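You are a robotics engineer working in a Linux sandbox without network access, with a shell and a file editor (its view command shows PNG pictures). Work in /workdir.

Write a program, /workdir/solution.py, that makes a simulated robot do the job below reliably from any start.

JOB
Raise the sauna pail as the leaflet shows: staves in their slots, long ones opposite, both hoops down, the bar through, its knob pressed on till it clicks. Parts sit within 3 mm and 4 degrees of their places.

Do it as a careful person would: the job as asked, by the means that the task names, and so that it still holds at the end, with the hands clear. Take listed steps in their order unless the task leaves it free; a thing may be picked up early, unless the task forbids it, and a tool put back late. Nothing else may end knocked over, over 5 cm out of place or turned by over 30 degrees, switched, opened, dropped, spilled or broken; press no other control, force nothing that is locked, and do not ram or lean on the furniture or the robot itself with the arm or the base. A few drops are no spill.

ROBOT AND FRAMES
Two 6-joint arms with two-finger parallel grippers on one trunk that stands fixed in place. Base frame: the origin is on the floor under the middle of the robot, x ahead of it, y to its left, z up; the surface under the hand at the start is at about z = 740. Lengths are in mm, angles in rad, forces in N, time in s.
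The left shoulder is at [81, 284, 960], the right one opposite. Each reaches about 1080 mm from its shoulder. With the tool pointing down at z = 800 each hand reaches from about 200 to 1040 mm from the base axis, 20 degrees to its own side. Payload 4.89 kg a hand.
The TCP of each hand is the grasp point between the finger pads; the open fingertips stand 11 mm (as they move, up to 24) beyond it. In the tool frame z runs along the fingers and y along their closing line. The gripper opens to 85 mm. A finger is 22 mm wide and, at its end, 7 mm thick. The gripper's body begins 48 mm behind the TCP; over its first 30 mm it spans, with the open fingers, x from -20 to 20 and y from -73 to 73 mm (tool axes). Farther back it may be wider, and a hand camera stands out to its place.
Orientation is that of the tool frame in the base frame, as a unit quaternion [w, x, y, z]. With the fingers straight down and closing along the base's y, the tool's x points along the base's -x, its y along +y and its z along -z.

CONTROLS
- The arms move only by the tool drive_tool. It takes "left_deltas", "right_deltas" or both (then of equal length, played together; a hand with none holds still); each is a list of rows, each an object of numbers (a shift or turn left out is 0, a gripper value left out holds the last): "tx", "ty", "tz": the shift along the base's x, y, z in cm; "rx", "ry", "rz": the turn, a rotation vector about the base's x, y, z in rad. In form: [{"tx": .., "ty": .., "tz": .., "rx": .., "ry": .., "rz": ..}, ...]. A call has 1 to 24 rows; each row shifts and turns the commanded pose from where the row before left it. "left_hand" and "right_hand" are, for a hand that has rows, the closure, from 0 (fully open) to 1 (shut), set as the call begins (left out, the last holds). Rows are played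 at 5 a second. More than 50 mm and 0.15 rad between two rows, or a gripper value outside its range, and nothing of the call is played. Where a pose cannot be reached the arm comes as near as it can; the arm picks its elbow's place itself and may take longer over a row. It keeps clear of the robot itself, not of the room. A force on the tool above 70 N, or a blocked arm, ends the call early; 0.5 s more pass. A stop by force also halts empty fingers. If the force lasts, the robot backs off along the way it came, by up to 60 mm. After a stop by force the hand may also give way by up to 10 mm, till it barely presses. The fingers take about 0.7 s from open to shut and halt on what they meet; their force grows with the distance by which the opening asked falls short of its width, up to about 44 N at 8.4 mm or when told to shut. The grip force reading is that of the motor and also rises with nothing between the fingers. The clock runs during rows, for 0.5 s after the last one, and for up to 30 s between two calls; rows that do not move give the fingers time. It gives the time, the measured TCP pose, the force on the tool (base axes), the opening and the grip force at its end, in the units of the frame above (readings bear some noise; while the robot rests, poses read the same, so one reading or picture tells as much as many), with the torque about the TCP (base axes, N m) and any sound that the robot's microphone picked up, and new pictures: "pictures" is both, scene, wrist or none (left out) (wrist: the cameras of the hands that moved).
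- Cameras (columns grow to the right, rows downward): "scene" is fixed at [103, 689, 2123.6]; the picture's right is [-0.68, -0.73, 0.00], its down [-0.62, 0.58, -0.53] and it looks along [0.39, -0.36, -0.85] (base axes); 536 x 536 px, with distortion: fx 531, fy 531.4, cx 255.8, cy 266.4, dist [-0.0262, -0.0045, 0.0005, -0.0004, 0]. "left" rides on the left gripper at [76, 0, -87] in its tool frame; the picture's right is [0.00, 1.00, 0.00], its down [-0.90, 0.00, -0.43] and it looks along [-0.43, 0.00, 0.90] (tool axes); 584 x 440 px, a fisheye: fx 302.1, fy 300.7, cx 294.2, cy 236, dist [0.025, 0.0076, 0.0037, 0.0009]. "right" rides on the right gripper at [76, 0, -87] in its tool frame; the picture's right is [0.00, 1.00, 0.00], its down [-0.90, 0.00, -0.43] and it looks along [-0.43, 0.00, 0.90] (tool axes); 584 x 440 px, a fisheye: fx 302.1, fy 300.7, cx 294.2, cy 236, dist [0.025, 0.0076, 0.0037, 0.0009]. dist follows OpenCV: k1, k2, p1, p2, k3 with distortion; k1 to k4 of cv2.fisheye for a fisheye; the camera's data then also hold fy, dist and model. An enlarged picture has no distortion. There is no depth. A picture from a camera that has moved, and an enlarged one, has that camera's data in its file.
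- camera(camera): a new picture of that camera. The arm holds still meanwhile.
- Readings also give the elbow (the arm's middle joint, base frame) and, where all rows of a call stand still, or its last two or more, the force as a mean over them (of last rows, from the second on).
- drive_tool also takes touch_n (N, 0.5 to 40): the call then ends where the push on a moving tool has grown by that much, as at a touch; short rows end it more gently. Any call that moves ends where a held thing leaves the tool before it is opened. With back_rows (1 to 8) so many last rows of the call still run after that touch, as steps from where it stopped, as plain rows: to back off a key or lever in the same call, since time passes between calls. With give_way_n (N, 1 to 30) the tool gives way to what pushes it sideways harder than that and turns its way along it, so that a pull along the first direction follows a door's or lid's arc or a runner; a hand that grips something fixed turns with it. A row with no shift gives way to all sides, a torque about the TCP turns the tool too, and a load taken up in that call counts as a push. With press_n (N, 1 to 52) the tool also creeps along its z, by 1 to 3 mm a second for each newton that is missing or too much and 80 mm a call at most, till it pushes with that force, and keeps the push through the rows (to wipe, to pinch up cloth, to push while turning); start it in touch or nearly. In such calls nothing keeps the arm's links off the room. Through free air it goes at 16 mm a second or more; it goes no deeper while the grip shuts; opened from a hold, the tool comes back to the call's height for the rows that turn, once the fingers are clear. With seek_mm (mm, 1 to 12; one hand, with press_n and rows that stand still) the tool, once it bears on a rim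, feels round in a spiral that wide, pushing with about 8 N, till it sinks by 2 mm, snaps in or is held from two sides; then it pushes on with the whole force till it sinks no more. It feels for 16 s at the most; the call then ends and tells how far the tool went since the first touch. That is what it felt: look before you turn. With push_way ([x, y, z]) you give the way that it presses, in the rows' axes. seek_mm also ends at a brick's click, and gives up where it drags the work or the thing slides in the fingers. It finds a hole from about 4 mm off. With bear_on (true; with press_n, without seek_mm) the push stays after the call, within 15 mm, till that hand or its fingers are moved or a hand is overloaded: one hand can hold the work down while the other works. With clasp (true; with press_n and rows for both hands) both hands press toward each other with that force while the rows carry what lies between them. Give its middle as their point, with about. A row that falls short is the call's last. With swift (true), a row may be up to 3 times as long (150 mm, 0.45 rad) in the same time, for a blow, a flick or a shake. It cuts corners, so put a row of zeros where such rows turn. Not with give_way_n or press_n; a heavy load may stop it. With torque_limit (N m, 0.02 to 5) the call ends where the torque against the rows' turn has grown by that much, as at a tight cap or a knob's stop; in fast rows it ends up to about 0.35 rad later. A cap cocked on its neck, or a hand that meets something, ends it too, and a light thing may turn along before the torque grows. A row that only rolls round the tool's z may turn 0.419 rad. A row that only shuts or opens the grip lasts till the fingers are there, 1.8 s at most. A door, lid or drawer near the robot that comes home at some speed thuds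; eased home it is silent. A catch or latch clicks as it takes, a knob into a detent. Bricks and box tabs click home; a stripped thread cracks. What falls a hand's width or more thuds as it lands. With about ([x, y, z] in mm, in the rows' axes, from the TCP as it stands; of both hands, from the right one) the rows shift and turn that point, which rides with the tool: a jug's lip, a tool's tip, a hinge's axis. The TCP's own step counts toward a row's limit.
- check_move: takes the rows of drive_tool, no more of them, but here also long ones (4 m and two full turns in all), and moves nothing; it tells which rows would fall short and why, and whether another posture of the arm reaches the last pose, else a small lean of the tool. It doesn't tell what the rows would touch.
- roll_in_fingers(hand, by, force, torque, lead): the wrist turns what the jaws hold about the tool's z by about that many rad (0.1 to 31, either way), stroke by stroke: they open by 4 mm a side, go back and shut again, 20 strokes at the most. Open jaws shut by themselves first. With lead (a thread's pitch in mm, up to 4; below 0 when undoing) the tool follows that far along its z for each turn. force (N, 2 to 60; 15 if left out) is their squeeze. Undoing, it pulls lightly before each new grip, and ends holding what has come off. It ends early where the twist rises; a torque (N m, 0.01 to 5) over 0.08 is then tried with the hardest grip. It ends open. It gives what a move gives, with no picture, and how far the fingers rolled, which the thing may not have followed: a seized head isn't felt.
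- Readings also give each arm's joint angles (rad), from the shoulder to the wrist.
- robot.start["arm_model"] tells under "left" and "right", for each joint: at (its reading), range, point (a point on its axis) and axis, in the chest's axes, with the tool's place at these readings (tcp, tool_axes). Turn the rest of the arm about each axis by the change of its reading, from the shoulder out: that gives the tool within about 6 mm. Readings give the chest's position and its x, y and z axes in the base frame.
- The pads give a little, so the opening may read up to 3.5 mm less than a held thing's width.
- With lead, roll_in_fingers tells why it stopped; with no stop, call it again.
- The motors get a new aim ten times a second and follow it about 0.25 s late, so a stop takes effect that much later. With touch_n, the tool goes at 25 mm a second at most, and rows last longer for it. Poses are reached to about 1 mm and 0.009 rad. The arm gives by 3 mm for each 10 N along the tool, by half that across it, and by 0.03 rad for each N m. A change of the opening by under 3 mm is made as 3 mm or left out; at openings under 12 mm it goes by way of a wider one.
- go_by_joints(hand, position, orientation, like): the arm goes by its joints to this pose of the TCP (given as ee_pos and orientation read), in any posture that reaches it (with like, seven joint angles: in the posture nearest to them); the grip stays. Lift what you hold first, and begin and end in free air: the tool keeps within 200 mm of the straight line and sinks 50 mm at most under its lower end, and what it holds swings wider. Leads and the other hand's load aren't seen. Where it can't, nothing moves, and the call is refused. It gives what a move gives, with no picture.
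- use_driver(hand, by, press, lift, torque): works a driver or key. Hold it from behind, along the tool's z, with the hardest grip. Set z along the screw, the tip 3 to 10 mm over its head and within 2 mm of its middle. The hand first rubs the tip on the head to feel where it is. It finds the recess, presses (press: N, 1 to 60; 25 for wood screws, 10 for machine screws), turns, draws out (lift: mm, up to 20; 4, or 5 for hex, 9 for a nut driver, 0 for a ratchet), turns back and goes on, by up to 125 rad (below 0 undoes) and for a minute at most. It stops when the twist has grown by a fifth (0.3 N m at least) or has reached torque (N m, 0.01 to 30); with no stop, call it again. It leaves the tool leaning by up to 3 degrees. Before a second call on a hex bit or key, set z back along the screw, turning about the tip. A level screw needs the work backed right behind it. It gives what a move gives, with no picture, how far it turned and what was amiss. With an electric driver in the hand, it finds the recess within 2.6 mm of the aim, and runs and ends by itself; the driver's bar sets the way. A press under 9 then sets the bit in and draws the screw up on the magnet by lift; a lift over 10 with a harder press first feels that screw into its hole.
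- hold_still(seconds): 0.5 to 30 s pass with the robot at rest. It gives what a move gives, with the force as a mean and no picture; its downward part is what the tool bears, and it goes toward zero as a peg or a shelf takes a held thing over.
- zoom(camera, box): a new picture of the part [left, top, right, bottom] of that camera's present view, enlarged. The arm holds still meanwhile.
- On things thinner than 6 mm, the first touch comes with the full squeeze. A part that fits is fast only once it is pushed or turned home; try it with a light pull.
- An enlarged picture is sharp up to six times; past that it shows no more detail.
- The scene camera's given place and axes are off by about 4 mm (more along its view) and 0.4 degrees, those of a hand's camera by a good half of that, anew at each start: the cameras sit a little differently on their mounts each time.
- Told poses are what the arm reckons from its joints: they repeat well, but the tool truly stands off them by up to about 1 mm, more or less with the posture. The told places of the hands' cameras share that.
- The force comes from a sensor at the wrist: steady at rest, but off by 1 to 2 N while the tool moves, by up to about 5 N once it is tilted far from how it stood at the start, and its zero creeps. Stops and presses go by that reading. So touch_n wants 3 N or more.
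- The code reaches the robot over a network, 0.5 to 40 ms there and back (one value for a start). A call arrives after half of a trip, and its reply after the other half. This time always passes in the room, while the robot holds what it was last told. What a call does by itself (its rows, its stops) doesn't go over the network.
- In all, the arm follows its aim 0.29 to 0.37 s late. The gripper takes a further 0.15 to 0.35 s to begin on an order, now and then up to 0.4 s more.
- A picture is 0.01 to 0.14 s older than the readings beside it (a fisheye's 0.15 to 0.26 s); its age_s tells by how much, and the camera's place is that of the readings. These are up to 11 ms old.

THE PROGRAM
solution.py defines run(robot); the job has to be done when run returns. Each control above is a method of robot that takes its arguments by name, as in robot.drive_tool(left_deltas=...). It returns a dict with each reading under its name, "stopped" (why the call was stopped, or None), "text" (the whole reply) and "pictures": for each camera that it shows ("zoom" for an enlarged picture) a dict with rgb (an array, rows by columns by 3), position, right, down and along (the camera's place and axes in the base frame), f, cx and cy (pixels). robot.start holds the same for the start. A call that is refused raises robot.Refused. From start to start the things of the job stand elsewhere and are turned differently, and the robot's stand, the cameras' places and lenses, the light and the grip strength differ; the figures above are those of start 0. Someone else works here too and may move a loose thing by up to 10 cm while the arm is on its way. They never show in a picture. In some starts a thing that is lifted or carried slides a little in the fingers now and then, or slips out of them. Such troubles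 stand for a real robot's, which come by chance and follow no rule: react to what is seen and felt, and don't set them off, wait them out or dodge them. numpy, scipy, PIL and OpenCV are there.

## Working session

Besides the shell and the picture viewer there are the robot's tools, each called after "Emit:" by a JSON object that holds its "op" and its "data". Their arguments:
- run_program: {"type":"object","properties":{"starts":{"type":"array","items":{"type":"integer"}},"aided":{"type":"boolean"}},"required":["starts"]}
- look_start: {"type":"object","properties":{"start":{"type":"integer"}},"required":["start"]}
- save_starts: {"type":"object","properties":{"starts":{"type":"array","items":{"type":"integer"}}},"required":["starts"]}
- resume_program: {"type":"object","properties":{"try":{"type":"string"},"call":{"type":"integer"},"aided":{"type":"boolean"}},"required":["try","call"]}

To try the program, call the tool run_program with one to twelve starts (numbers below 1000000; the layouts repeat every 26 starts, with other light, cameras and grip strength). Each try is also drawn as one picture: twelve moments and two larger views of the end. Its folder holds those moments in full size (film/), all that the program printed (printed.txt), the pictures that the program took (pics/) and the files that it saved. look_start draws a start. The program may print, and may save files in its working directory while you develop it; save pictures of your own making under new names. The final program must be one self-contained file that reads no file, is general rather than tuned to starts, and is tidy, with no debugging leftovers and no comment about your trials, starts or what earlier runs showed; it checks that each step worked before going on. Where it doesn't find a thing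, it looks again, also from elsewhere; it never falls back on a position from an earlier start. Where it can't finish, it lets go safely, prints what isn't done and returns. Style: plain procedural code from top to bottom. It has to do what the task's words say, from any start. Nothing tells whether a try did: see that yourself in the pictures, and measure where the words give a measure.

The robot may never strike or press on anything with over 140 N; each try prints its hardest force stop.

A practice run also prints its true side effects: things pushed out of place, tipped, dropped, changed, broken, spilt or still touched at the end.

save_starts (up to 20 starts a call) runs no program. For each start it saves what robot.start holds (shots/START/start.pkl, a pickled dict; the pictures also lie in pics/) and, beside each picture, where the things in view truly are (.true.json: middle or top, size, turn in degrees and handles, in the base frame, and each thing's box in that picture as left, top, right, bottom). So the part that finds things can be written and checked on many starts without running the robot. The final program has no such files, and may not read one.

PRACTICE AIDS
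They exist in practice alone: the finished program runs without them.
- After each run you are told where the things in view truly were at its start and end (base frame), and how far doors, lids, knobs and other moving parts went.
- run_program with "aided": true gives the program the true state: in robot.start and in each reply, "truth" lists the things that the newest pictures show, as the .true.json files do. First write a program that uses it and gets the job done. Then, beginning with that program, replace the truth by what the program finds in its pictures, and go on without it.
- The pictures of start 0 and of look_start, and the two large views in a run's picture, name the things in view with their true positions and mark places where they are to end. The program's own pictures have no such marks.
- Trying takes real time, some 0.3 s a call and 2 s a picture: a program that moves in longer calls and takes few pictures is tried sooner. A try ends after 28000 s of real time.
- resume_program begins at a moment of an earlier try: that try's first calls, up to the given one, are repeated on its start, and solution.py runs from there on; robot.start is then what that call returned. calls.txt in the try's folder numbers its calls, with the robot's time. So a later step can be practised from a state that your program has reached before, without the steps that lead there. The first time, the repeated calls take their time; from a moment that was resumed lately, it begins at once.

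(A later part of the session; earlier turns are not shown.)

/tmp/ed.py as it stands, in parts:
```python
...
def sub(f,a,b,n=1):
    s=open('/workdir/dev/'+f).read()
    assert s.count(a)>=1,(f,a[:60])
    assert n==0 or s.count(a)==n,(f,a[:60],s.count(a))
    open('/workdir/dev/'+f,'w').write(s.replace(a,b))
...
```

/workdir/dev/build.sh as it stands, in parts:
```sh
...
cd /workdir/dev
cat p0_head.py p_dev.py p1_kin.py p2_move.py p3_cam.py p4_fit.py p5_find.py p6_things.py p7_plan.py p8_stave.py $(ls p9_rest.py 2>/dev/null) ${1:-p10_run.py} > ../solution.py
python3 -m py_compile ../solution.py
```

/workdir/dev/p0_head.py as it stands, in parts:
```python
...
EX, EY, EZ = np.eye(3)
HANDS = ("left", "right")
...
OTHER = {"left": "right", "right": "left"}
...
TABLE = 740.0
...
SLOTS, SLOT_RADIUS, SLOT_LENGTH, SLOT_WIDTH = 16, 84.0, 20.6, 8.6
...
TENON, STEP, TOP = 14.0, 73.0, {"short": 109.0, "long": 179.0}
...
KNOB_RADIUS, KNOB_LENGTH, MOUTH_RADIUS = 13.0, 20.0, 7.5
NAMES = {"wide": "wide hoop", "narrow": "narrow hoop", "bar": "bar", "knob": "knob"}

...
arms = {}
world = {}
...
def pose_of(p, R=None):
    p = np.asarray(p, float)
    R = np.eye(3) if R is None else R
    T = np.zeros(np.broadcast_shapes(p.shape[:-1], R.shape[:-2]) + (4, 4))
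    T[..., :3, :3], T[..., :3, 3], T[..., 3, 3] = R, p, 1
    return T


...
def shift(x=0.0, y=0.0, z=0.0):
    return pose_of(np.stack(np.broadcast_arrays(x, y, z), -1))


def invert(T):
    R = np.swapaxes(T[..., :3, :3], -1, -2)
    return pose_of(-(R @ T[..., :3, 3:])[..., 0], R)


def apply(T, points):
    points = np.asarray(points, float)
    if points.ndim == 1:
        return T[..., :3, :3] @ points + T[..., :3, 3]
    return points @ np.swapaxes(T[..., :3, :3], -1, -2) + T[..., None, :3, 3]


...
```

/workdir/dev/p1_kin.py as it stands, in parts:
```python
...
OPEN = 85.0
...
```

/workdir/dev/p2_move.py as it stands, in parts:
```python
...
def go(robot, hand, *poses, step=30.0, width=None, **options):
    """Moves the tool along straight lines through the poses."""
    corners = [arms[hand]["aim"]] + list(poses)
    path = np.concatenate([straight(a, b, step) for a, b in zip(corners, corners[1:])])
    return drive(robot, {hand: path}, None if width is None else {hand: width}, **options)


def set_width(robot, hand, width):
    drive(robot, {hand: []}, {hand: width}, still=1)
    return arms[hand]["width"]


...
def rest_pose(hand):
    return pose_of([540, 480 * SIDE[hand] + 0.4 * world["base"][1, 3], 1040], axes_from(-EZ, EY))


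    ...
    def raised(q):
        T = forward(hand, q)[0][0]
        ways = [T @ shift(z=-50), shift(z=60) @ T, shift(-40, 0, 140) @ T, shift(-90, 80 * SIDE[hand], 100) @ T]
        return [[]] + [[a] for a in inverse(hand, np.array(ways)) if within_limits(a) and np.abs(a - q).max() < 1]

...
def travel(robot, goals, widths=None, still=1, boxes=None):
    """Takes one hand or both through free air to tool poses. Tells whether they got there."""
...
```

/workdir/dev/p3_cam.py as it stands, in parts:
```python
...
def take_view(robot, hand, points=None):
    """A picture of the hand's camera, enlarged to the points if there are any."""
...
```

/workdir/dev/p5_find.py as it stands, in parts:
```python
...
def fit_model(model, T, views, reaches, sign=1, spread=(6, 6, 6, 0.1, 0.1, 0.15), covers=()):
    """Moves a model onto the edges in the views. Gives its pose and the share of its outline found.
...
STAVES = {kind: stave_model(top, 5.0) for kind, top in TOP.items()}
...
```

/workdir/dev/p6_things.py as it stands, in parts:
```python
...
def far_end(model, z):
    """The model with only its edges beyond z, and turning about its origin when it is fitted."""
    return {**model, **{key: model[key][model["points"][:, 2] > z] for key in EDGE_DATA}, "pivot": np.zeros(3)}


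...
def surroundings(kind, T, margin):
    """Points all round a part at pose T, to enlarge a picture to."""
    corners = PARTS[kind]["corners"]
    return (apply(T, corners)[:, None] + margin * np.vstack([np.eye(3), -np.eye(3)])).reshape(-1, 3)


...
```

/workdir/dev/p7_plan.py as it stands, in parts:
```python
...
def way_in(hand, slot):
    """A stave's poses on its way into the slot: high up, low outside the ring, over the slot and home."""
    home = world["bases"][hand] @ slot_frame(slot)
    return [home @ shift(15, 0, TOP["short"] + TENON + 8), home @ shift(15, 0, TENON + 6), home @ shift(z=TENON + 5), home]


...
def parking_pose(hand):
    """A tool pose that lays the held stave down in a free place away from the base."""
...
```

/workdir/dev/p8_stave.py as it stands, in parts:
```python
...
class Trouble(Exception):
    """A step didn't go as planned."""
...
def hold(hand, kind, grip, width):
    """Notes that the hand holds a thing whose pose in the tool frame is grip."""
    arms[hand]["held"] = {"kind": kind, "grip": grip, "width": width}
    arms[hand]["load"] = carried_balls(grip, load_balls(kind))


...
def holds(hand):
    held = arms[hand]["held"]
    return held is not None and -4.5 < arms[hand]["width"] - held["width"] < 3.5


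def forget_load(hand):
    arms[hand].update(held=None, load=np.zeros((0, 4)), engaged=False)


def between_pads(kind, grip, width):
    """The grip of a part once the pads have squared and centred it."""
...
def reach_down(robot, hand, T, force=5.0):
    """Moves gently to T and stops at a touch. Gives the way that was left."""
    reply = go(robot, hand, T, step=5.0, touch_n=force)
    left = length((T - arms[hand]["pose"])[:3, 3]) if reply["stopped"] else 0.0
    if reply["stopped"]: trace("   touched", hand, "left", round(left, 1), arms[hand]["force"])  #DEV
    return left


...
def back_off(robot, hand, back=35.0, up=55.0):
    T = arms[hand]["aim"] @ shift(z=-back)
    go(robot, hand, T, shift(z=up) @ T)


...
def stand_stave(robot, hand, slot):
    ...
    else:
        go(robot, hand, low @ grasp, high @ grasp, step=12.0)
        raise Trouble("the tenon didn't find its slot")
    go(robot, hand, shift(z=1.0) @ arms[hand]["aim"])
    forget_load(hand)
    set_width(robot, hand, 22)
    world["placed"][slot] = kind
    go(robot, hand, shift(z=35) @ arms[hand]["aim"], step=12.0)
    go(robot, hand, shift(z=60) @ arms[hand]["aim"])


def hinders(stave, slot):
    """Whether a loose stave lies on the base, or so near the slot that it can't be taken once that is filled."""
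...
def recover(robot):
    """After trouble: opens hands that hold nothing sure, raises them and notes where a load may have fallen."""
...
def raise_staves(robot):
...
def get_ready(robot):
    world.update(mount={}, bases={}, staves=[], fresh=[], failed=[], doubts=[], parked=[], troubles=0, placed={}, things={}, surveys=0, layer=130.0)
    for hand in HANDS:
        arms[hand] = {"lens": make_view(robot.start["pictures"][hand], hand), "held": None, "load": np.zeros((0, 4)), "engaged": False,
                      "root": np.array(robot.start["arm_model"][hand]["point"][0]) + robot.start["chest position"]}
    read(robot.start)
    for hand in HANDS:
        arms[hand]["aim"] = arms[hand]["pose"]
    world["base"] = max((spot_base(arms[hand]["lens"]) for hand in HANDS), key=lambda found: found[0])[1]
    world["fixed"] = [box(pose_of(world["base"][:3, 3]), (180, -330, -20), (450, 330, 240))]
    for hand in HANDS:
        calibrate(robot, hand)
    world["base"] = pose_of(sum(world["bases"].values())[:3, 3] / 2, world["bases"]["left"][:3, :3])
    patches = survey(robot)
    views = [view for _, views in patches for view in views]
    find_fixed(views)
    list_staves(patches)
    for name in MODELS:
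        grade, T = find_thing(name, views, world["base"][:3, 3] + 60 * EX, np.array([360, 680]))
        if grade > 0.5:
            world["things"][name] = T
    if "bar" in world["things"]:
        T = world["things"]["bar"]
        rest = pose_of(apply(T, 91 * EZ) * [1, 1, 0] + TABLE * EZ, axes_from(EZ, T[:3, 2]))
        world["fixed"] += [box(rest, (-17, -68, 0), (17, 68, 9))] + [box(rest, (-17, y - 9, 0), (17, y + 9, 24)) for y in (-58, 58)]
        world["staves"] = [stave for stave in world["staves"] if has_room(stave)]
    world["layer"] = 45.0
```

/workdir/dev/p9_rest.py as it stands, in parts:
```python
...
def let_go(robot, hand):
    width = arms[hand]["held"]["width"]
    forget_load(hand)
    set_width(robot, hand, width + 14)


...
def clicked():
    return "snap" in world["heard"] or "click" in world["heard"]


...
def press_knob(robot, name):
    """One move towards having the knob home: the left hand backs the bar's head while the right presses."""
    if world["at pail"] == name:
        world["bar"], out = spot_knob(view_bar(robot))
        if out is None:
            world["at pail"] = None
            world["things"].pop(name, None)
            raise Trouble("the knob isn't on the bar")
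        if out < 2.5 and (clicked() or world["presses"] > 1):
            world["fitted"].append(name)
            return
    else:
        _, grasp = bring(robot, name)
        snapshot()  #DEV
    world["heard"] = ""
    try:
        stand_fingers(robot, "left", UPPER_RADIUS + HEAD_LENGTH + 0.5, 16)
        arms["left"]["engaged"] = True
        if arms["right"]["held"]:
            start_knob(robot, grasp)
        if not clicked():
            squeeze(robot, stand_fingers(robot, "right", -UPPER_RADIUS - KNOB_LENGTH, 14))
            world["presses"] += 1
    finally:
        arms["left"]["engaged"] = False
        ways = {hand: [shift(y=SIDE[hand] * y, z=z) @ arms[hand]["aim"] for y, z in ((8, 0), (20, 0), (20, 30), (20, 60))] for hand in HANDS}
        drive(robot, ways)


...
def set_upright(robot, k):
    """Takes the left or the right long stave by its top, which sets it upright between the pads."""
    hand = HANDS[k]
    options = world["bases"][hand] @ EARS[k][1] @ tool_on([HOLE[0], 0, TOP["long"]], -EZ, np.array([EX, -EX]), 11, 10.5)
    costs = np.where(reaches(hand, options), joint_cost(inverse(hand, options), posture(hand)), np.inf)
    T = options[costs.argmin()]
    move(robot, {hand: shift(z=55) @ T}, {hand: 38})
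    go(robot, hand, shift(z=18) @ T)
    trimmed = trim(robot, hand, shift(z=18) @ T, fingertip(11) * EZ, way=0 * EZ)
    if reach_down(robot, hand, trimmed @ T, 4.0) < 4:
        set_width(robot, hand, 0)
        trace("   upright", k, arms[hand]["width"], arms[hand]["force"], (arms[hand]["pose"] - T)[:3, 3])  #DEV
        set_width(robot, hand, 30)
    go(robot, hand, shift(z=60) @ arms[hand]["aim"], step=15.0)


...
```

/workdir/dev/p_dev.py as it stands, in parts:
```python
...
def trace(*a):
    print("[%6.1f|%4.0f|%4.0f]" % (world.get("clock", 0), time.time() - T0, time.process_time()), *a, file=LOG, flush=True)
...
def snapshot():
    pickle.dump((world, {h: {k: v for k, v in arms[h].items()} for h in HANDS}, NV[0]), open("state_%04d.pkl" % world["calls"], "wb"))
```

```bash
cd /workdir && cat dev/p6_things.py dev/p3_cam.py
```

```text
# ---------------------------------------------------------------- finding the other things
EDGE_DATA = ("points", "tangents", "normals", "shares")


def round_corners(profile):
    return np.concatenate([radius * heading(np.arange(16) * np.pi / 8) + z * EZ for radius, z in profile])


def rims(circles, count):
    """A model of circular edges, each given by radius, height and the ways its wall and its flat face look."""
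    out = heading(np.arange(count) * 2 * np.pi / count)
    points = np.concatenate([radius * out + z * EZ for radius, z, _, _ in circles])
    normals = np.concatenate([np.stack([wall * out, 0 * out + flat * EZ], 1) for _, _, wall, flat in circles])
    return {"planes": [], "corners": points, "points": points, "normals": normals, "shares": np.ones(len(points)),
            "tangents": np.tile(np.cross(EZ, out), (len(circles), 1))}


def hoop_model(inner, outer, height):
    return rims([(inner, 0, -1, -1), (inner, height, -1, 1), (outer, 0, 1, -1), (outer, height, 1, 1)], 72)


def with_rims(model, circles, T=np.eye(4)):
    """The model with circular edges added, which are given as for rims in the frame T."""
    more = rims(circles, 16)
    more.update(points=apply(T, more["points"]), tangents=more["tangents"] @ T[:3, :3].T, normals=more["normals"] @ T[:3, :3].T)
    return {**model, **{key: np.concatenate([model[key], more[key]]) for key in EDGE_DATA}}


def bar_model():
    shaft = [(BAR_RADIUS, 0), (BAR_RADIUS, BAR_LENGTH - 2), (BAR_RADIUS - 2, BAR_LENGTH)]
    head = [(HEAD_RADIUS - 3, 0), (HEAD_RADIUS, -3), (HEAD_RADIUS, 3 - HEAD_LENGTH), (HEAD_RADIUS - 3, -HEAD_LENGTH)]
    return solid([round_corners(shaft), round_corners(head)], 5.0)


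def knob_model():
    body = round_corners([(KNOB_RADIUS, 0), (KNOB_RADIUS, KNOB_LENGTH - 3), (KNOB_RADIUS - 3, KNOB_LENGTH)])
    return with_rims(solid([body], 3.0), [(MOUTH_RADIUS, 0, -1, -1)])


def far_end(model, z):
    """The model with only its edges beyond z, and turning about its origin when it is fitted."""
    return {**model, **{key: model[key][model["points"][:, 2] > z] for key in EDGE_DATA}, "pivot": np.zeros(3)}


MODELS = {"bar": bar_model(), "knob": knob_model(), **{name: hoop_model(*size) for name, size in HOOP_SIZES.items()}}
PARTS = {**STAVES, **MODELS}
TIP = far_end(MODELS["bar"], BAR_LENGTH - 65)
EAR = with_rims(far_end(STAVES["long"], HOLE_HEIGHT - 25), [(HOLE_RADIUS, -7, -1, -1), (HOLE_RADIUS, 3.8, -1, 1)],
                pose_of(HOLE_HEIGHT * EZ, axes_from(EX, EY)))
WALL = solid([round_corners([(LOWER_RADIUS - 1.5, 0), (LOWER_RADIUS - 1.5, STEP), (UPPER_RADIUS - 3, TOP["short"])])], 50.0)
MAP_STEP = 2.0


def middle_of(kind):
    corners = PARTS[kind]["corners"]
    return (corners.min(0) + corners.max(0)) / 2


def surroundings(kind, T, margin):
    """Points all round a part at pose T, to enlarge a picture to."""
    corners = PARTS[kind]["corners"]
    return (apply(T, corners)[:, None] + margin * np.vstack([np.eye(3), -np.eye(3)])).reshape(-1, 3)


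def dark_wood(rgb):
    red = rgb[..., 0].astype(np.float32)
    return np.clip((red - 1.15 * rgb[..., 1] - 2) / 12, 0, 1) * np.clip((185 - red) / 30, 0, 1) * (rgb[..., 1] < 0.6 * red + 6)


def light_wood(rgb):
    return np.clip((warmth(rgb) - 0.2) / 0.1, 0, 1) * np.clip((rgb[..., 0] - np.float32(150)) / 25, 0, 1)


def bench_top(rgb):
    return np.clip((rgb[..., 1] - np.float32(1.02) * np.maximum(rgb[..., 0], rgb[..., 2] * np.float32(0.95))) / 3, 0, 1)


def paper(rgb):
    return ((warmth(rgb) < 0.22) & (rgb.min(-1) > 135)).astype(np.float32)


def holes(rgb):
    red = rgb[..., 0].astype(np.float32)
    wood = cv2.morphologyEx(red, cv2.MORPH_CLOSE, np.ones((21, 21)))
    return np.clip(2.5 * (wood - red) / (wood + 20) - 0.7, 0, 1)


def mosaic(views, feature, points):
    """The mean of a feature over the views that show each of the points."""
    total, count = np.zeros((2,) + points.shape[:-1], np.float32)
    for view in views:
        uv = project(view, points)
        seen = in_sight(view, points, uv)
        total += seen * sample(feature(view["rgb"]).astype(np.float32), uv)
        count += seen
    return total / np.maximum(count, 1)


def matches(values, points, wanted, unwanted, angles, most):
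    """The best places, as score and pose, for a pattern: values high at the wanted spots, low at the unwanted."""
    half = int(length(np.vstack([wanted, unwanted])).max() / MAP_STEP) + 2
    best, turn = np.full(values.shape, -1, np.float32), np.zeros(values.shape)
    for angle in angles:
        kernel = np.zeros((2 * half + 1,) * 2, np.float32)
        for spots, weight in ((wanted, 1), (unwanted, -1)):
            spots = np.asarray(spots)[:, :2] @ rotation(angle * EZ)[:2, :2].T
            np.add.at(kernel, cells(spots / MAP_STEP + half, len(kernel)), weight / len(spots))
        scores = cv2.filter2D(values, -1, cv2.GaussianBlur(kernel, (0, 0), 0.6), borderType=cv2.BORDER_CONSTANT)
        turn, best = np.where(scores > best, angle, turn), np.maximum(scores, best)
    found = []
    for _ in range(most):
        spot = np.unravel_index(best.argmax(), best.shape)
        found.append((float(best[spot]), pose_of(points[spot], rotation(turn[spot] * EZ))))
        best[length(points - points[spot]) < max(30, half * MAP_STEP)] = -1
    return found


def level_spots(xs, ys):
    return np.stack(grid(xs, ys, [0]), -1)


def circle(*radii):
    return np.concatenate([radius * heading(np.arange(96) * np.pi / 48) for radius in radii])


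def area(centre, half, z):
    return level_grid(centre[:2] - half, centre[:2] + half, z, MAP_STEP)


def find_fixed(views):
    """Enters the bench's outline and what stands fast on it: base, cleats, racks and the leaflet's easel."""
    base, half = world["base"], np.array([460, 760])
    centre = base[:3, 3] + 90 * EX
    points = area(centre, half, TABLE)
    green = cv2.morphologyEx((mosaic(views, bench_top, points) > 0.5).astype(np.uint8), cv2.MORPH_OPEN, np.ones((9, 9)))
    labels, sizes = cv2.connectedComponentsWithStats(green)[1:3]
    world["bench"] = cv2.convexHull(points[(green > 0) & (sizes[labels, 4] > 3000)][:, :2].astype(np.float32))

    fixed = [box(base @ turned(k * np.pi / 12 * EZ), (-BASE_RADIUS, -13, -40), (BASE_RADIUS, 13, 0)) for k in range(12)]
    cleat = level_spots([102, 106, 110], np.arange(-18, 19, 4)) - 12 * EZ
    frames = [base @ turned(k * PITCH * EZ) for k in range(SLOTS)]
    wood = mosaic(views, light_wood, apply(np.array(frames), cleat)).mean(1)
    fixed += [box(T, (90, -23, -40), (115, 23, -12)) for T in frames[wood.reshape(4, -1).sum(0).argmax()::4]]

    points = area(centre, half, TABLE + 22)
    slots = np.concatenate([level_spots([-1, 1], [-7, 0, 7]) + spot for spot in level_spots([-30, 30], [-99, -33, 33, 99])])
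    beside = np.concatenate([slots + way for way in (10 * EX, -10 * EX, 22 * EY, -22 * EY)])
    racks = matches(mosaic(views, holes, points), points, slots, beside, np.arange(90) * np.pi / 90, 2)
    world["racks"] = [box(T, (-51, -131, -40), (51, 131, 0)) for score, T in racks if score > 0.25]

    points = area(centre, half, TABLE)
    along = np.arange(-200, 201, 10)
    score, T = matches(mosaic(views, paper, points), points, level_spots([3, 7, 14, 25], along),
                       np.vstack([level_spots([-3, -8], along), level_spots([3, 7, 14], [-228, -222, 222, 228])]),
                       np.radians(np.arange(-40, 41, 1.0)), 1)[0]
    easel = [box(T @ turned(np.pi / 6 * EY), (0, -216, -20), (100, 216, 302)),
             box(T, (110, -216, 0), (300, 216, 180))] if score > 0.3 else []
    world["fixed"] = fixed + world["racks"] + easel
    trace("fixed", [(round(s, 2), R[:3, 3] - base[:3, 3]) for s, R in racks], "easel", round(score, 2), T[:3, 3] - base[:3, 3], T[1, 0])  #DEV


def thing_guesses(name, views, centre, half):
    """Poses in which a hoop, the bar or the knob may lie in this area."""
    if name in HOOP_SIZES:
        inner, outer, height = HOOP_SIZES[name]
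        points = area(centre, half, TABLE + 0.7 * height)
        found = matches(mosaic(views, dark_wood, points), points, circle((inner + outer) / 2), circle(inner - 11, outer + 11), [0], 2)
        return [shift(z=-0.7 * height) @ T for score, T in found if score > 0.15]
    if name == "bar":
        points, along = area(centre, half, TABLE + 18), np.arange(-80, 101, 4)
        wanted = np.vstack([level_spots(along, [-3, 3]), level_spots([-97, -94, -91], np.arange(-9, 10, 2))])
        unwanted = np.vstack([level_spots(along, [-13, 13]), level_spots([-110, 109], np.arange(-9, 10, 1.5))])
        found = matches(mosaic(views, dark_wood, points), points, wanted, unwanted, np.arange(120) * np.pi / 60, 2)
        return [T @ pose_of([-85, 0, z], axes_from(EX, EY)) for score, T in found for z in (3, -8) if score > 0.25]
    points = area(centre, half, TABLE + 14)
    found = matches(mosaic(views, dark_wood, points), points, circle(4, 8, 10), circle(21, 25), [0], 5)
    if "bar" in world["things"]:
        found = [(score, T) for score, T in found if depth_in(MODELS["bar"], world["things"]["bar"], T[:3, 3]) < -12]
    attitudes = [np.eye(3), np.diag([1.0, -1, -1])] + [axes_from(way, EZ) for way in heading(np.arange(12) * np.pi / 6)]
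    return [pose_of(T[:3, 3] * [1, 1, 0] + (TABLE + (KNOB_LENGTH / 2 if R[2, 2] else KNOB_RADIUS)) * EZ, R)
            @ shift(z=-KNOB_LENGTH / 2) for score, T in found for R in attitudes if score > max(0.3, found[0][0] - 0.15)]


def find_thing(name, views, centre, half):
    """Grade and pose of a hoop, the bar or the knob as the views show it in this area."""
    model, fits = MODELS[name], [(None, 0.0)]
    covers = [(STAVES[stave["kind"]], stave["pose"]) for stave in world["staves"]]
    spread = (6, 6, 6, 0.02, 0.02, 0.001) if name in HOOP_SIZES else (6, 6, 6, 0.15, 0.15, 0.001)
    for T in thing_guesses(name, views, centre, half):
        near = [cover for cover in covers if length((cover[1] - T)[:3, 3]) < (150 if name == "knob" else 300)]
        fits.append(fit_model(model, T, showing(views, apply(T, model["corners"])), (5, 3, 1.8, 1.2), 0, spread, near))
    T, grade = max(fits, key=lambda fit: fit[1] - (0 if fit[0] is None else 0.01 * abs(apply(fit[0], model["corners"])[:, 2].min() - TABLE) * (name != "bar")))
    trace("thing", name, round(grade, 2), None if T is None else (T[:3, 3], T[:3, 2]), np.sort([f[1] for f in fits])[::-1][:4])  #DEV
    return grade, T
# ---------------------------------------------------------------- cameras
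def make_view(picture, camera):
    """A picture with its camera's pose as told; the mount's error is added by camera_pose."""
    axes = np.stack([picture["right"], picture["down"], picture["along"]], -1)
    return {"rgb": np.asarray(picture["rgb"]), "camera": camera,
            "told": pose_of(picture["position"], Rotation.from_matrix(axes).as_matrix()),
            "focal": np.array([picture["f"], picture.get("fy", picture["f"])]),
            "centre": np.array([picture["cx"], picture["cy"]]),
            "model": picture.get("model"), "dist": picture.get("dist")}


def camera_pose(view):
    return view["told"] @ world["mount"].get(view["camera"], np.eye(4))


def to_pixels(view, d):
    """Pixels of points given in the camera's own axes."""
    if view["model"] == "fisheye":
        r = np.hypot(d[..., 0], d[..., 1]) + 1e-9
        t = np.arctan2(r, d[..., 2])
        bent = t * np.polyval(np.append(view["dist"][::-1], 1), t * t)
        xy = d[..., :2] * (bent / r)[..., None]
    else:
        xy = d[..., :2] / np.maximum(d[..., 2:], 1e-3)
        if view["model"]:
            r2 = np.minimum((xy * xy).sum(-1, keepdims=True), 2)
            xy = xy * (1 + view["dist"][0] * r2 + view["dist"][1] * r2 * r2)
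    return xy * view["focal"] + view["centre"]


def project(view, points):
    T = camera_pose(view)
    return to_pixels(view, (points - T[:3, 3]) @ T[:3, :3])


def in_picture(view, uv, margin=2):
    height, width = view["rgb"].shape[:2]
    return ((uv[..., 0] > margin) & (uv[..., 0] < width - 1 - margin)
            & (uv[..., 1] > margin) & (uv[..., 1] < height - 1 - margin))


def sample(image, uv, border=cv2.BORDER_REPLICATE):
    """The image's values at the pixels uv, of any shape."""
    flat = np.clip(uv, -9, 9999).reshape(-1, 2).astype(np.float32)
    padded = np.zeros((len(flat) // 1024 + 1, 1024, 2), np.float32)
    padded.reshape(-1, 2)[:len(flat)] = flat
    values = cv2.remap(image, padded, None, cv2.INTER_LINEAR, borderMode=border)
    return values.reshape((-1,) + image.shape[2:])[:len(flat)].reshape(uv.shape[:-1] + image.shape[2:])


def level_grid(low, high, z, step):
    """Points of a level plane; rows run along x and columns along y."""
    x, y = np.meshgrid(np.arange(low[0], high[0], step), np.arange(low[1], high[1], step), indexing="ij")
    return np.stack([x, y, np.full_like(x, z, dtype=float)], -1)


def arm_depths(view):
    """For each pixel of the view, how far off the robot's own arms cover it, in steps of 4 mm up to 255."""
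    depths = np.full(view["rgb"].shape[:2], 255, np.uint8)
    balls = [carried_balls(arms[hand]["pose"], hand_balls(arms[hand]["width"])) for hand in HANDS]
    balls += [link_balls(forward(hand, arms[hand]["q"])[1])[0] for hand in HANDS if hand != view["camera"]]
    balls = carried_balls(invert(camera_pose(view)), np.concatenate(balls))
    balls = balls[balls[:, 2] > np.maximum(balls[:, 3] + 12, 0.25 * length(balls[:, :3]))]
    for ball in balls[np.argsort(-length(balls[:, :3]))]:
        rim = ball[:3] + (ball[3] + 1) * heading(np.arange(12) * np.pi / 6) @ axes_from(ball[:3], EY).T
        corners = np.clip(to_pixels(view, rim), -4000, 4000).astype(np.int32)
        cv2.fillConvexPoly(depths, corners, int(min(255, length(ball[:3]) / 4)))
    return depths


def in_sight(view, points, uv, margin=2):
    """Which points, seen at the pixels uv, lie in the picture with no arm in front of them."""
    far = np.minimum(length(points - camera_pose(view)[:3, 3]) / 4 + 1.5, 254)
    return in_picture(view, uv, margin) & (sample(view["arms at"], uv) > far)


def take_view(robot, hand, points=None):
    """A picture of the hand's camera, enlarged to the points if there are any."""
    if points is None:
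        view = make_view(robot.camera(camera=hand)["pictures"][hand], hand)
    else:
        lens = arms[hand]["lens"]
        uv = to_pixels(lens, apply(invert(arms[hand]["pose"] @ CAMERA), points))
        size = np.array(lens["rgb"].shape[1::-1])
        low = np.clip(uv.min(0) - 3, 0, size - 40)
        high = np.clip(uv.max(0) + 3, low + 39, size)
        view = make_view(robot.zoom(camera=hand, box=[int(v) for v in (*low, *high)])["pictures"]["zoom"], hand)
    view["arms at"] = arm_depths(view)
    trace_view(view)  #DEV
    return view


def around(centre, radius):
    """Points on a level circle, to enlarge a picture to."""
    return centre + radius * heading(np.linspace(0, 2 * np.pi, 8, endpoint=False))


def look_pose(hand, target, eye, start=None, other_q=None):
    """A tool pose that has the camera near eye and the target in view, clear of the fingers."""
    start = posture(hand) if start is None else start
    nearer = unit((arms[hand]["root"] - eye) * [1, 1, 0])
    spin, above, back = grid(np.arange(16) * np.pi / 8, [0.2, 0.34, 0.48], [0, 35, 70, 110, 160, 220, 300])
    eyes = eye + back[:, None] * nearer
    sight = apply(pose_of(0 * EX, CAMERA[:3, :3]), np.stack([0 * above, -np.sin(above), np.cos(above)], -1))
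    R = axes_from(target - eyes, EX) @ rotation(spin[:, None] * EZ) @ np.swapaxes(axes_from(sight, EY), 1, 2)
    T = pose_of(eyes - R @ CAMERA[:3, 3], R)
    q = inverse(hand, T)
    cost = np.where(within_limits(q), joint_cost(q, start) + back / 30 + 2 * np.abs(above - 0.34), np.inf)
    boxes = obstacles()
    for k in np.argsort(cost)[:80]:
        if (np.isfinite(cost[k]) and room_gap(hand, q[k], boxes)[0] > 15
                and (other_q is None or arm_gap(hand, q[k], other_q).min() > 55)):
            return T[k]
    return None
```

```bash
cd /workdir && cat dev/p4_fit.py; cat dev/st.py dev/ed.py
```

```text
# ---------------------------------------------------------------- fitting edges to pictures
def edge_hits(view, points, tangents, reach, sign=0):
    """Looks across model edges, up to reach pixels, for the picture's edges.

    Gives the pixels found, the edges' normals and a weight for each. A sign up to 1 favours edges that
    get redder towards their normal, as light wood does; one down to -1 those that get less green, as dark wood does.
    """
    uv = project(view, points)
    along = unit(project(view, points + 0.5 * tangents) - uv)
    normal = np.stack([-along[:, 1], along[:, 0]], -1)
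    spacing = max(1.0, reach / 14)
    offsets = spacing * np.arange(-int(reach / spacing) - 2, int(reach / spacing) + 3)
    spots = (uv[:, None, None] + offsets[None, :, None, None] * normal[:, None, None]
             + np.array([-3, -1, 1, 3])[None, None, :, None] * along[:, None, None])
    colours = sample(view["rgb"], spots).astype(np.float32).mean(2)
    change = (colours[:, 2:] - colours[:, :-2]) / (colours[:, 2:] + colours[:, :-2] + 60).mean(2, keepdims=True)
    sign = np.reshape(sign, (-1, 1))
    strength = length(change) * (1 - 0.85 * np.abs(sign) * np.where(sign > 0, change[..., 0] < 0, change[..., 1] > 0))
    middle, offsets = strength[:, 1:-1], offsets[2:-2]
    peak = (middle >= strength[:, :-2]) & (middle >= strength[:, 2:]) & (middle > 0.02)
    merit = peak * np.sqrt(np.clip(middle, 0, 0.25)) * np.exp(-0.5 * (offsets / (0.7 * reach)) ** 2)
    best, rows = merit.argmax(1), np.arange(len(uv))
    before, top, after = (strength[rows, best + k] for k in range(3))
    found = uv + normal * (offsets[best] + spacing * np.clip(
        0.5 * (after - before) / np.maximum(2 * top - before - after, 1e-6), -0.5, 0.5))[:, None]
    usable = (merit[rows, best] > 0) & in_sight(view, points, found, 4)
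    return found, normal, usable * np.clip(top / 0.1, 0, 1)


def solve(misses, weights, start, spread, tolerance, rounds=3):
    """Robust least squares; spread tells how far each value is expected to lie from zero."""
    x, size = start.copy(), np.minimum(spread, 1.0) * 1e-3
    for k in range(rounds):
        miss = misses(x)
        if k == 0:
            slopes = np.stack([(misses(x + step) - miss) / step.sum() for step in np.diag(size)], -1)
        w = weights / (1 + (miss / tolerance) ** 2) ** 2
        x += np.linalg.solve(slopes.T @ (w[:, None] * slopes) + np.diag(spread ** -2.0),
                             -slopes.T @ (w * miss) - x / spread ** 2)
    return x


def nudge(x):
    """The pose change of three shifts and a rotation vector."""
    return pose_of(x[:3], rotation(x[3:6]))


def scale_of(view, point):
    """Pixels for each mm at a point."""
    d = apply(invert(camera_pose(view)), point)
    return view["focal"][0] / max(length(d) if view["model"] == "fisheye" else d[2], 20)


def outline(corners, spacing, closed=True):
    """Points and tangents along the sides of a polygon."""
    corners = np.array(corners, float)
    points, tangents = [], []
    for a, b in zip(corners if closed else corners[:-1], np.roll(corners, -1, 0)):
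        count = max(1, int(round(length(b - a) / spacing)))
        points.append(a + (np.arange(count)[:, None] + 0.5) / count * (b - a))
        tangents.append(np.tile(unit(b - a), (count, 1)))
    return np.concatenate(points), np.concatenate(tangents)


def slot_frame(k):
    """Slot k in the base's frame: x points outward."""
    return turned(EZ * k * PITCH) @ shift(x=SLOT_RADIUS)


def slot_edges(frames):
    a, b = SLOT_WIDTH / 2, SLOT_LENGTH / 2
    points, tangents = outline([(a, b, 0), (-a, b, 0), (-a, -b, 0), (a, -b, 0)], 4.5)
    return (np.concatenate([apply(T, points) for T in frames]),
            np.concatenate([tangents @ T[:3, :3].T for T in frames]))


# ---------------------------------------------------------------- the base and the cameras' mounts
def spot_base(view):
    """How clearly the view shows a ring of slots, and the ring's pose."""
    step = 2.0
    points = level_grid((400, -450), (1100, 450), TABLE + BASE_HEIGHT, step)
    red = sample(view["rgb"], project(view, points), cv2.BORDER_CONSTANT)[..., 0].astype(np.float32)
    wood = cv2.morphologyEx(red, cv2.MORPH_CLOSE, np.ones((9, 9)))
    dark = np.clip((wood - red) / (wood + 40), 0, 0.5)
    x, y = np.meshgrid(*2 * [np.arange(-46, 47) * step], indexing="ij")
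    ring = np.exp(-0.5 * ((np.hypot(x, y) - SLOT_RADIUS) / 3.5) ** 2)
    wave = ring * np.exp(1j * SLOTS * np.arctan2(y, x)) / ring.sum()
    answer = cv2.filter2D(dark, -1, wave.real) + 1j * cv2.filter2D(dark, -1, wave.imag)
    best = np.unravel_index(np.abs(answer).argmax(), answer.shape)
    return np.abs(answer[best]), pose_of(points[best], rotation(EZ * np.angle(answer[best]) / SLOTS))


def fit_mount(hand, views):
    """Fits the camera's mounting error and the base's pose to views of the slots."""
    points, tangents = slot_edges([slot_frame(k) for k in range(SLOTS)])
    spots = [spot_base(view)[1] for view in views]
    start = spots[int(np.argsort([length((T - world["base"])[:3, 3]) for T in spots])[len(spots) // 2])]
    hits = []
    for view, T in zip(views, spots):
        for reach in (2.5, 1.2, 0.6):
            scale = scale_of(view, T[:3, 3])
            found, normal, weight = edge_hits(view, apply(T, points), tangents @ T[:3, :3].T, reach * scale + 1, 1)

            def misses(x):
                return ((project(view, apply(T @ nudge(x), points)) - found) * normal).sum(1) / scale

            T = T @ nudge(solve(misses, 9 * weight, np.zeros(6), np.array([5, 5, 5, 0.02, 0.02, 0.02]), reach / 2))
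        weight = weight * (np.abs(misses(np.zeros(6))) < 0.4)
        trace("slots", hand, round(weight.mean(), 2), T[:3, 3], np.abs(misses(np.zeros(6)))[weight > 0].mean())  #DEV
        if weight.mean() > 0.25 and length((T - start)[:3, 3]) < 15:
            hits.append((view, found, normal, weight, scale))
    if len(hits) < 3:
        return None

    def misses(x):
        placed = apply(start @ nudge(x[6:]), points)
        return np.concatenate([((to_pixels(view, apply(invert(view["told"] @ nudge(x)), placed)) - found)
                                * normal).sum(1) / scale for view, found, normal, _, scale in hits])

    x, spread = np.zeros(12), np.array([2.5, 2.5, 2.5, 0.005, 0.005, 0.005, 9, 9, 0.7, 0.002, 0.002, 0.03])
    for tolerance in (20, 5, 2):
        x = solve(misses, 0.25 * np.concatenate([hit[3] for hit in hits]), x, spread, tolerance)
    world["mount"][hand] = nudge(x)
    w = np.concatenate([hit[3] for hit in hits]); trace("mount", hand, x[:3], x[3:6] * 1000, (start @ nudge(x[6:]))[:3, 3], x[9:] * 1000, "rms", np.sqrt((misses(x) ** 2 * w).sum() / w.sum()))  #DEV
    return start @ nudge(x[6:])


import sys,re,glob,numpy as np
for d in sorted(glob.glob('/workdir/runs/'+sys.argv[1]+'_start*'),key=lambda d:int(d.split('start')[-1])):
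    L=open(d+'/log.txt').read().split('\n')
    c=lambda w:sum(w in l for l in L)
    gr=[float(re.search(r'(?:short|long) ([\d.]+)',l).group(1)) for l in L if re.search(r'\] held .*(short|long)',l)]
    print(d.split('/')[-1],L[-2][:18],'picks',c('] pick '),'parks',c('] park '),'meets',c('] meet '),'seats',c(' seat '),'looks',c('] look '),'surveys',c('] survey'),'notready',c('not ready'),'other',c('other grasp'),'heldgrade min/med',min(gr,default=0),np.median(gr))
    for i,l in enumerate(L):
        if 'TROUBLE' in l or 'travel failed' in l or 'TEXT' in l and len(sys.argv)>2: print('    ',i+1,l[:200])
import re
def sub(f,a,b,n=1):
    s=open('/workdir/dev/'+f).read()
    assert s.count(a)>=1,(f,a[:60])
    assert n==0 or s.count(a)==n,(f,a[:60],s.count(a))
    open('/workdir/dev/'+f,'w').write(s.replace(a,b))
def func(f,name,new):
    s=open('/workdir/dev/'+f).read()
    m=re.search(r'^def '+name+r'\(.*?(?=^\S|\Z)',s.split('\0')[0][0:],re.S|re.M) if False else None
    i=s.index('\ndef '+name+'(')+1 if not s.startswith('def '+name+'(') else 0
    m=re.compile(r'\n\n\n(?=\S)').search(s,i)
    j=m.start() if m else len(s.rstrip('\n'))
    open('/workdir/dev/'+f,'w').write(s[:i]+new.strip('\n')+s[j:])
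```

```bash
cd /workdir && cp -r dev tmp/dev_bak3 && cat > dev/p10_run.py <<'EOF'


# ---------------------------------------------------------------- the job
def persist(robot, step, name):
    """Makes the moves of a step, and recovers from trouble, till the step is done."""
    trace("===", name, "calls", world["calls"])  #DEV
    snapshot()  #DEV
    world["troubles"] = 0
    for _ in range(24):
        try:
            step(robot, name)
        except Trouble as trouble:
            trace("TROUBLE", trouble)  #DEV
            world["troubles"] += 1
            if world["troubles"] > 8:
                raise
            recover(robot)
        if name in world["fitted"]:
            return
    raise Trouble("the %s didn't come to sit in its place" % NAMES[name])


def set_down(robot, hand):
    """Lowers what the hand holds till it rests on something, and lets go of it."""
    if not arms[hand]["engaged"]:
        T = parking_pose(hand) if arms[hand]["held"]["kind"] in STAVES else world["taken at"]
        if T is not None and travel(robot, {hand: shift(z=70) @ T}):
            go(robot, hand, shift(z=15) @ T)
        reach_down(robot, hand, shift(z=TABLE - arms[hand]["aim"][2, 3]) @ arms[hand]["aim"])
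    let_go(robot, hand)
    back_off(robot, hand)


def withdraw(robot):
    """Empties the hands and takes them clear of the work."""
    for hand in HANDS:
        if holds(hand):
            set_down(robot, hand)
        forget_load(hand)
    if "base" in world:
        travel(robot, {hand: rest_pose(hand) for hand in HANDS}, {hand: OPEN for hand in HANDS})


def run(robot):
    steps = {"wide": fit_hoop, "narrow": fit_hoop, "bar": thread_bar, "knob": press_knob, "pail": true_up}
    try:
        get_ready(robot)
        raise_staves(robot)
        for name, step in steps.items():
            persist(robot, step, name)
        print("The pail is raised.")
    except (Trouble, robot.Refused) as trouble:
        missing = ["%d staves" % (SLOTS - len(world["placed"]))] * (len(world["placed"]) < SLOTS)
        missing += [NAMES[name] for name in steps if name not in world["fitted"]]
        print("Stopped, as %s. Not done: %s." % (trouble, ", ".join(missing)))
    withdraw(robot)
    trace("END", world["calls"])  #DEV
EOF
cat > /tmp/e.py <<'EOF'
import sys; sys.path.insert(0,'/workdir/dev')
from ed import *
sub('p0_head.py','"bar": "bar", "knob": "knob"}','"bar": "bar", "knob": "knob", "pail": "whole pail"}')
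sub('p8_stave.py','''    world.update(mount={}, bases={}, staves=[], fresh=[], failed=[], doubts=[], parked=[], troubles=0, placed={}, things={}, surveys=0, layer=130.0)
''','''    world.update({"mount": {}, "bases": {}, "layer": 130.0, "surveys": 0, "troubles": 0, "heard": "",
                  "staves": [], "fresh": [], "failed": [], "doubts": [], "parked": [], "placed": {},
                  "things": {}, "fitted": [], "at pail": None, "pressed at": 0.0, "from above": False, "presses": 0})
''')
sub('p8_stave.py','''    set_width(robot, hand, 0)
    hold(hand, kind, between_pads(kind, invert(arms[hand]["pose"]) @ S, plan["width"]), plan["width"])
''','''    set_width(robot, hand, 0)
    world["taken at"] = arms[hand]["pose"]
    hold(hand, kind, between_pads(kind, invert(arms[hand]["pose"]) @ S, plan["width"]), plan["width"])
''')
sub('p9_rest.py','if out < 2.5 and (clicked() or world["presses"] > 1):','if out < 4 and clicked() or out < 2.5 and world["presses"] > 1:')
sub('p8_stave.py','''    go(robot, hand, shift(z=60) @ arms[hand]["aim"])


def hinders''','''    go(robot, hand, shift(z=60) @ arms[hand]["aim"], still=1)
    stands(robot, slot, hand)


def stands(robot, slot, hand):
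    """Whether the cameras show the stave standing in its slot."""
    kind, home = world["placed"][slot], way_in(hand, slot)[3]
    views = [take_view(robot, eye, surroundings(kind, home, 12)) for eye in (hand, OTHER[hand])]
    views[1]["told"] = pose_of((world["bases"][hand] - world["bases"][OTHER[hand]])[:3, 3]) @ views[1]["told"]
    covers = [(STAVES[other], way_in(hand, k)[3]) for k, other in world["placed"].items() if k != slot]
    model = far_end(STAVES[kind], 4)
    fits = [fit_model(model, home, some, (3, 1.8, 1.0), 0.5, (1, 1, 2, 0.02, 0.02, 0.02), covers) for some in (views, views[:1], views[1:])]
    trace("   stands", slot, "views", views[0]["n"], [(round(float(g), 2), (apply(invert(home) @ T, TOP[kind] * EZ) - TOP[kind] * EZ).round(1).tolist()) for T, g in fits])  #DEV


def hinders''')
EOF
python3 /tmp/e.py && dev/build.sh && grep -n "def fit_model" -A48 dev/p5_find.py
```

```text
74:def fit_model(model, T, views, reaches, sign=1, spread=(6, 6, 6, 0.1, 0.1, 0.15), covers=()):
75-    """Moves a model onto the edges in the views. Gives its pose and the share of its outline found.
76-
77-    Edges are sought within each of the reaches in turn; covers are models with poses that may hide them.
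78-    """
79-    pivot = pose_of(model.get("pivot", (model["corners"].min(0) + model["corners"].max(0)) / 2))
80-    for reach in reaches:
81-        hits, unseen = [], 0.0
82-        for view in views:
83-            eye, scale = camera_pose(view)[:3, 3], scale_of(view, (T @ pivot)[:3, 3])
84-            points, tangents, weights, rim = visible_edges(model, T, eye, 0.5 * (reach < 2))
85-            uv = project(view, points)
86-            shown = in_sight(view, points, uv, 5)
87-            for cover, pose in covers:
88-                shown &= ~blocked(cover, apply(invert(pose), points), (eye - points) @ pose[:3, :3], 1.0)
89-            unseen += weights[rim & ~shown].sum()
90-            if shown.sum() > 5:
91-                found, normal, firm = edge_hits(view, points[shown], tangents[shown], reach * scale + 1, sign * rim[shown])
92-                local = apply(invert(T @ pivot), points[shown])
93-                hits.append((view, local, found, normal, scale, weights[shown], firm, rim[shown]))
94-        if not hits:
95-            return T, 0.0
96-
97-        def misses(x):
98-            moved = T @ pivot @ nudge(x)
99-            return np.concatenate([((project(view, apply(moved, local)) - found) * normal).sum(1) / scale
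100-                                   for view, local, found, normal, scale, *_ in hits])
101-
102-        weights, firm, rim = (np.concatenate([hit[k] for hit in hits]) for k in (5, 6, 7))
103-        x = solve(misses, weights * firm / reach, np.zeros(6), np.array(spread, float), 0.8 * reach)
104-        miss, T = misses(x), T @ pivot @ nudge(x) @ invert(pivot)
105-    met = weights * firm / (1 + miss ** 2)
106-    missed = (weights - met) * np.where(rim, 1, 0.15)
107-    return T, met.sum() / (met.sum() + missed.sum() + 0.3 * unseen)
108-
109-
110-def showing(views, points, most=5):
111-    """The views that show most of these points, and from nearest."""
112-    shares = [in_picture(view, project(view, points), 5).mean() for view in views]
113-    order = sorted(range(len(views)), key=lambda k: length(camera_pose(views[k])[:3, 3] - points.mean(0)) / 400 - shares[k])
114-    return [views[k] for k in order if shares[k] > 0.5][:most]
115-
116-
117-STAVES = {kind: stave_model(top, 5.0) for kind, top in TOP.items()}
118-ROUGH_STAVES = {kind: stave_model(top, 9.0) for kind, top in TOP.items()}
119-FLIPS = ((1, 1, 1), (-1, -1, 1), (1, -1, -1), (-1, 1, -1))
120-
121-
122-def stave_middle(kind):
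```

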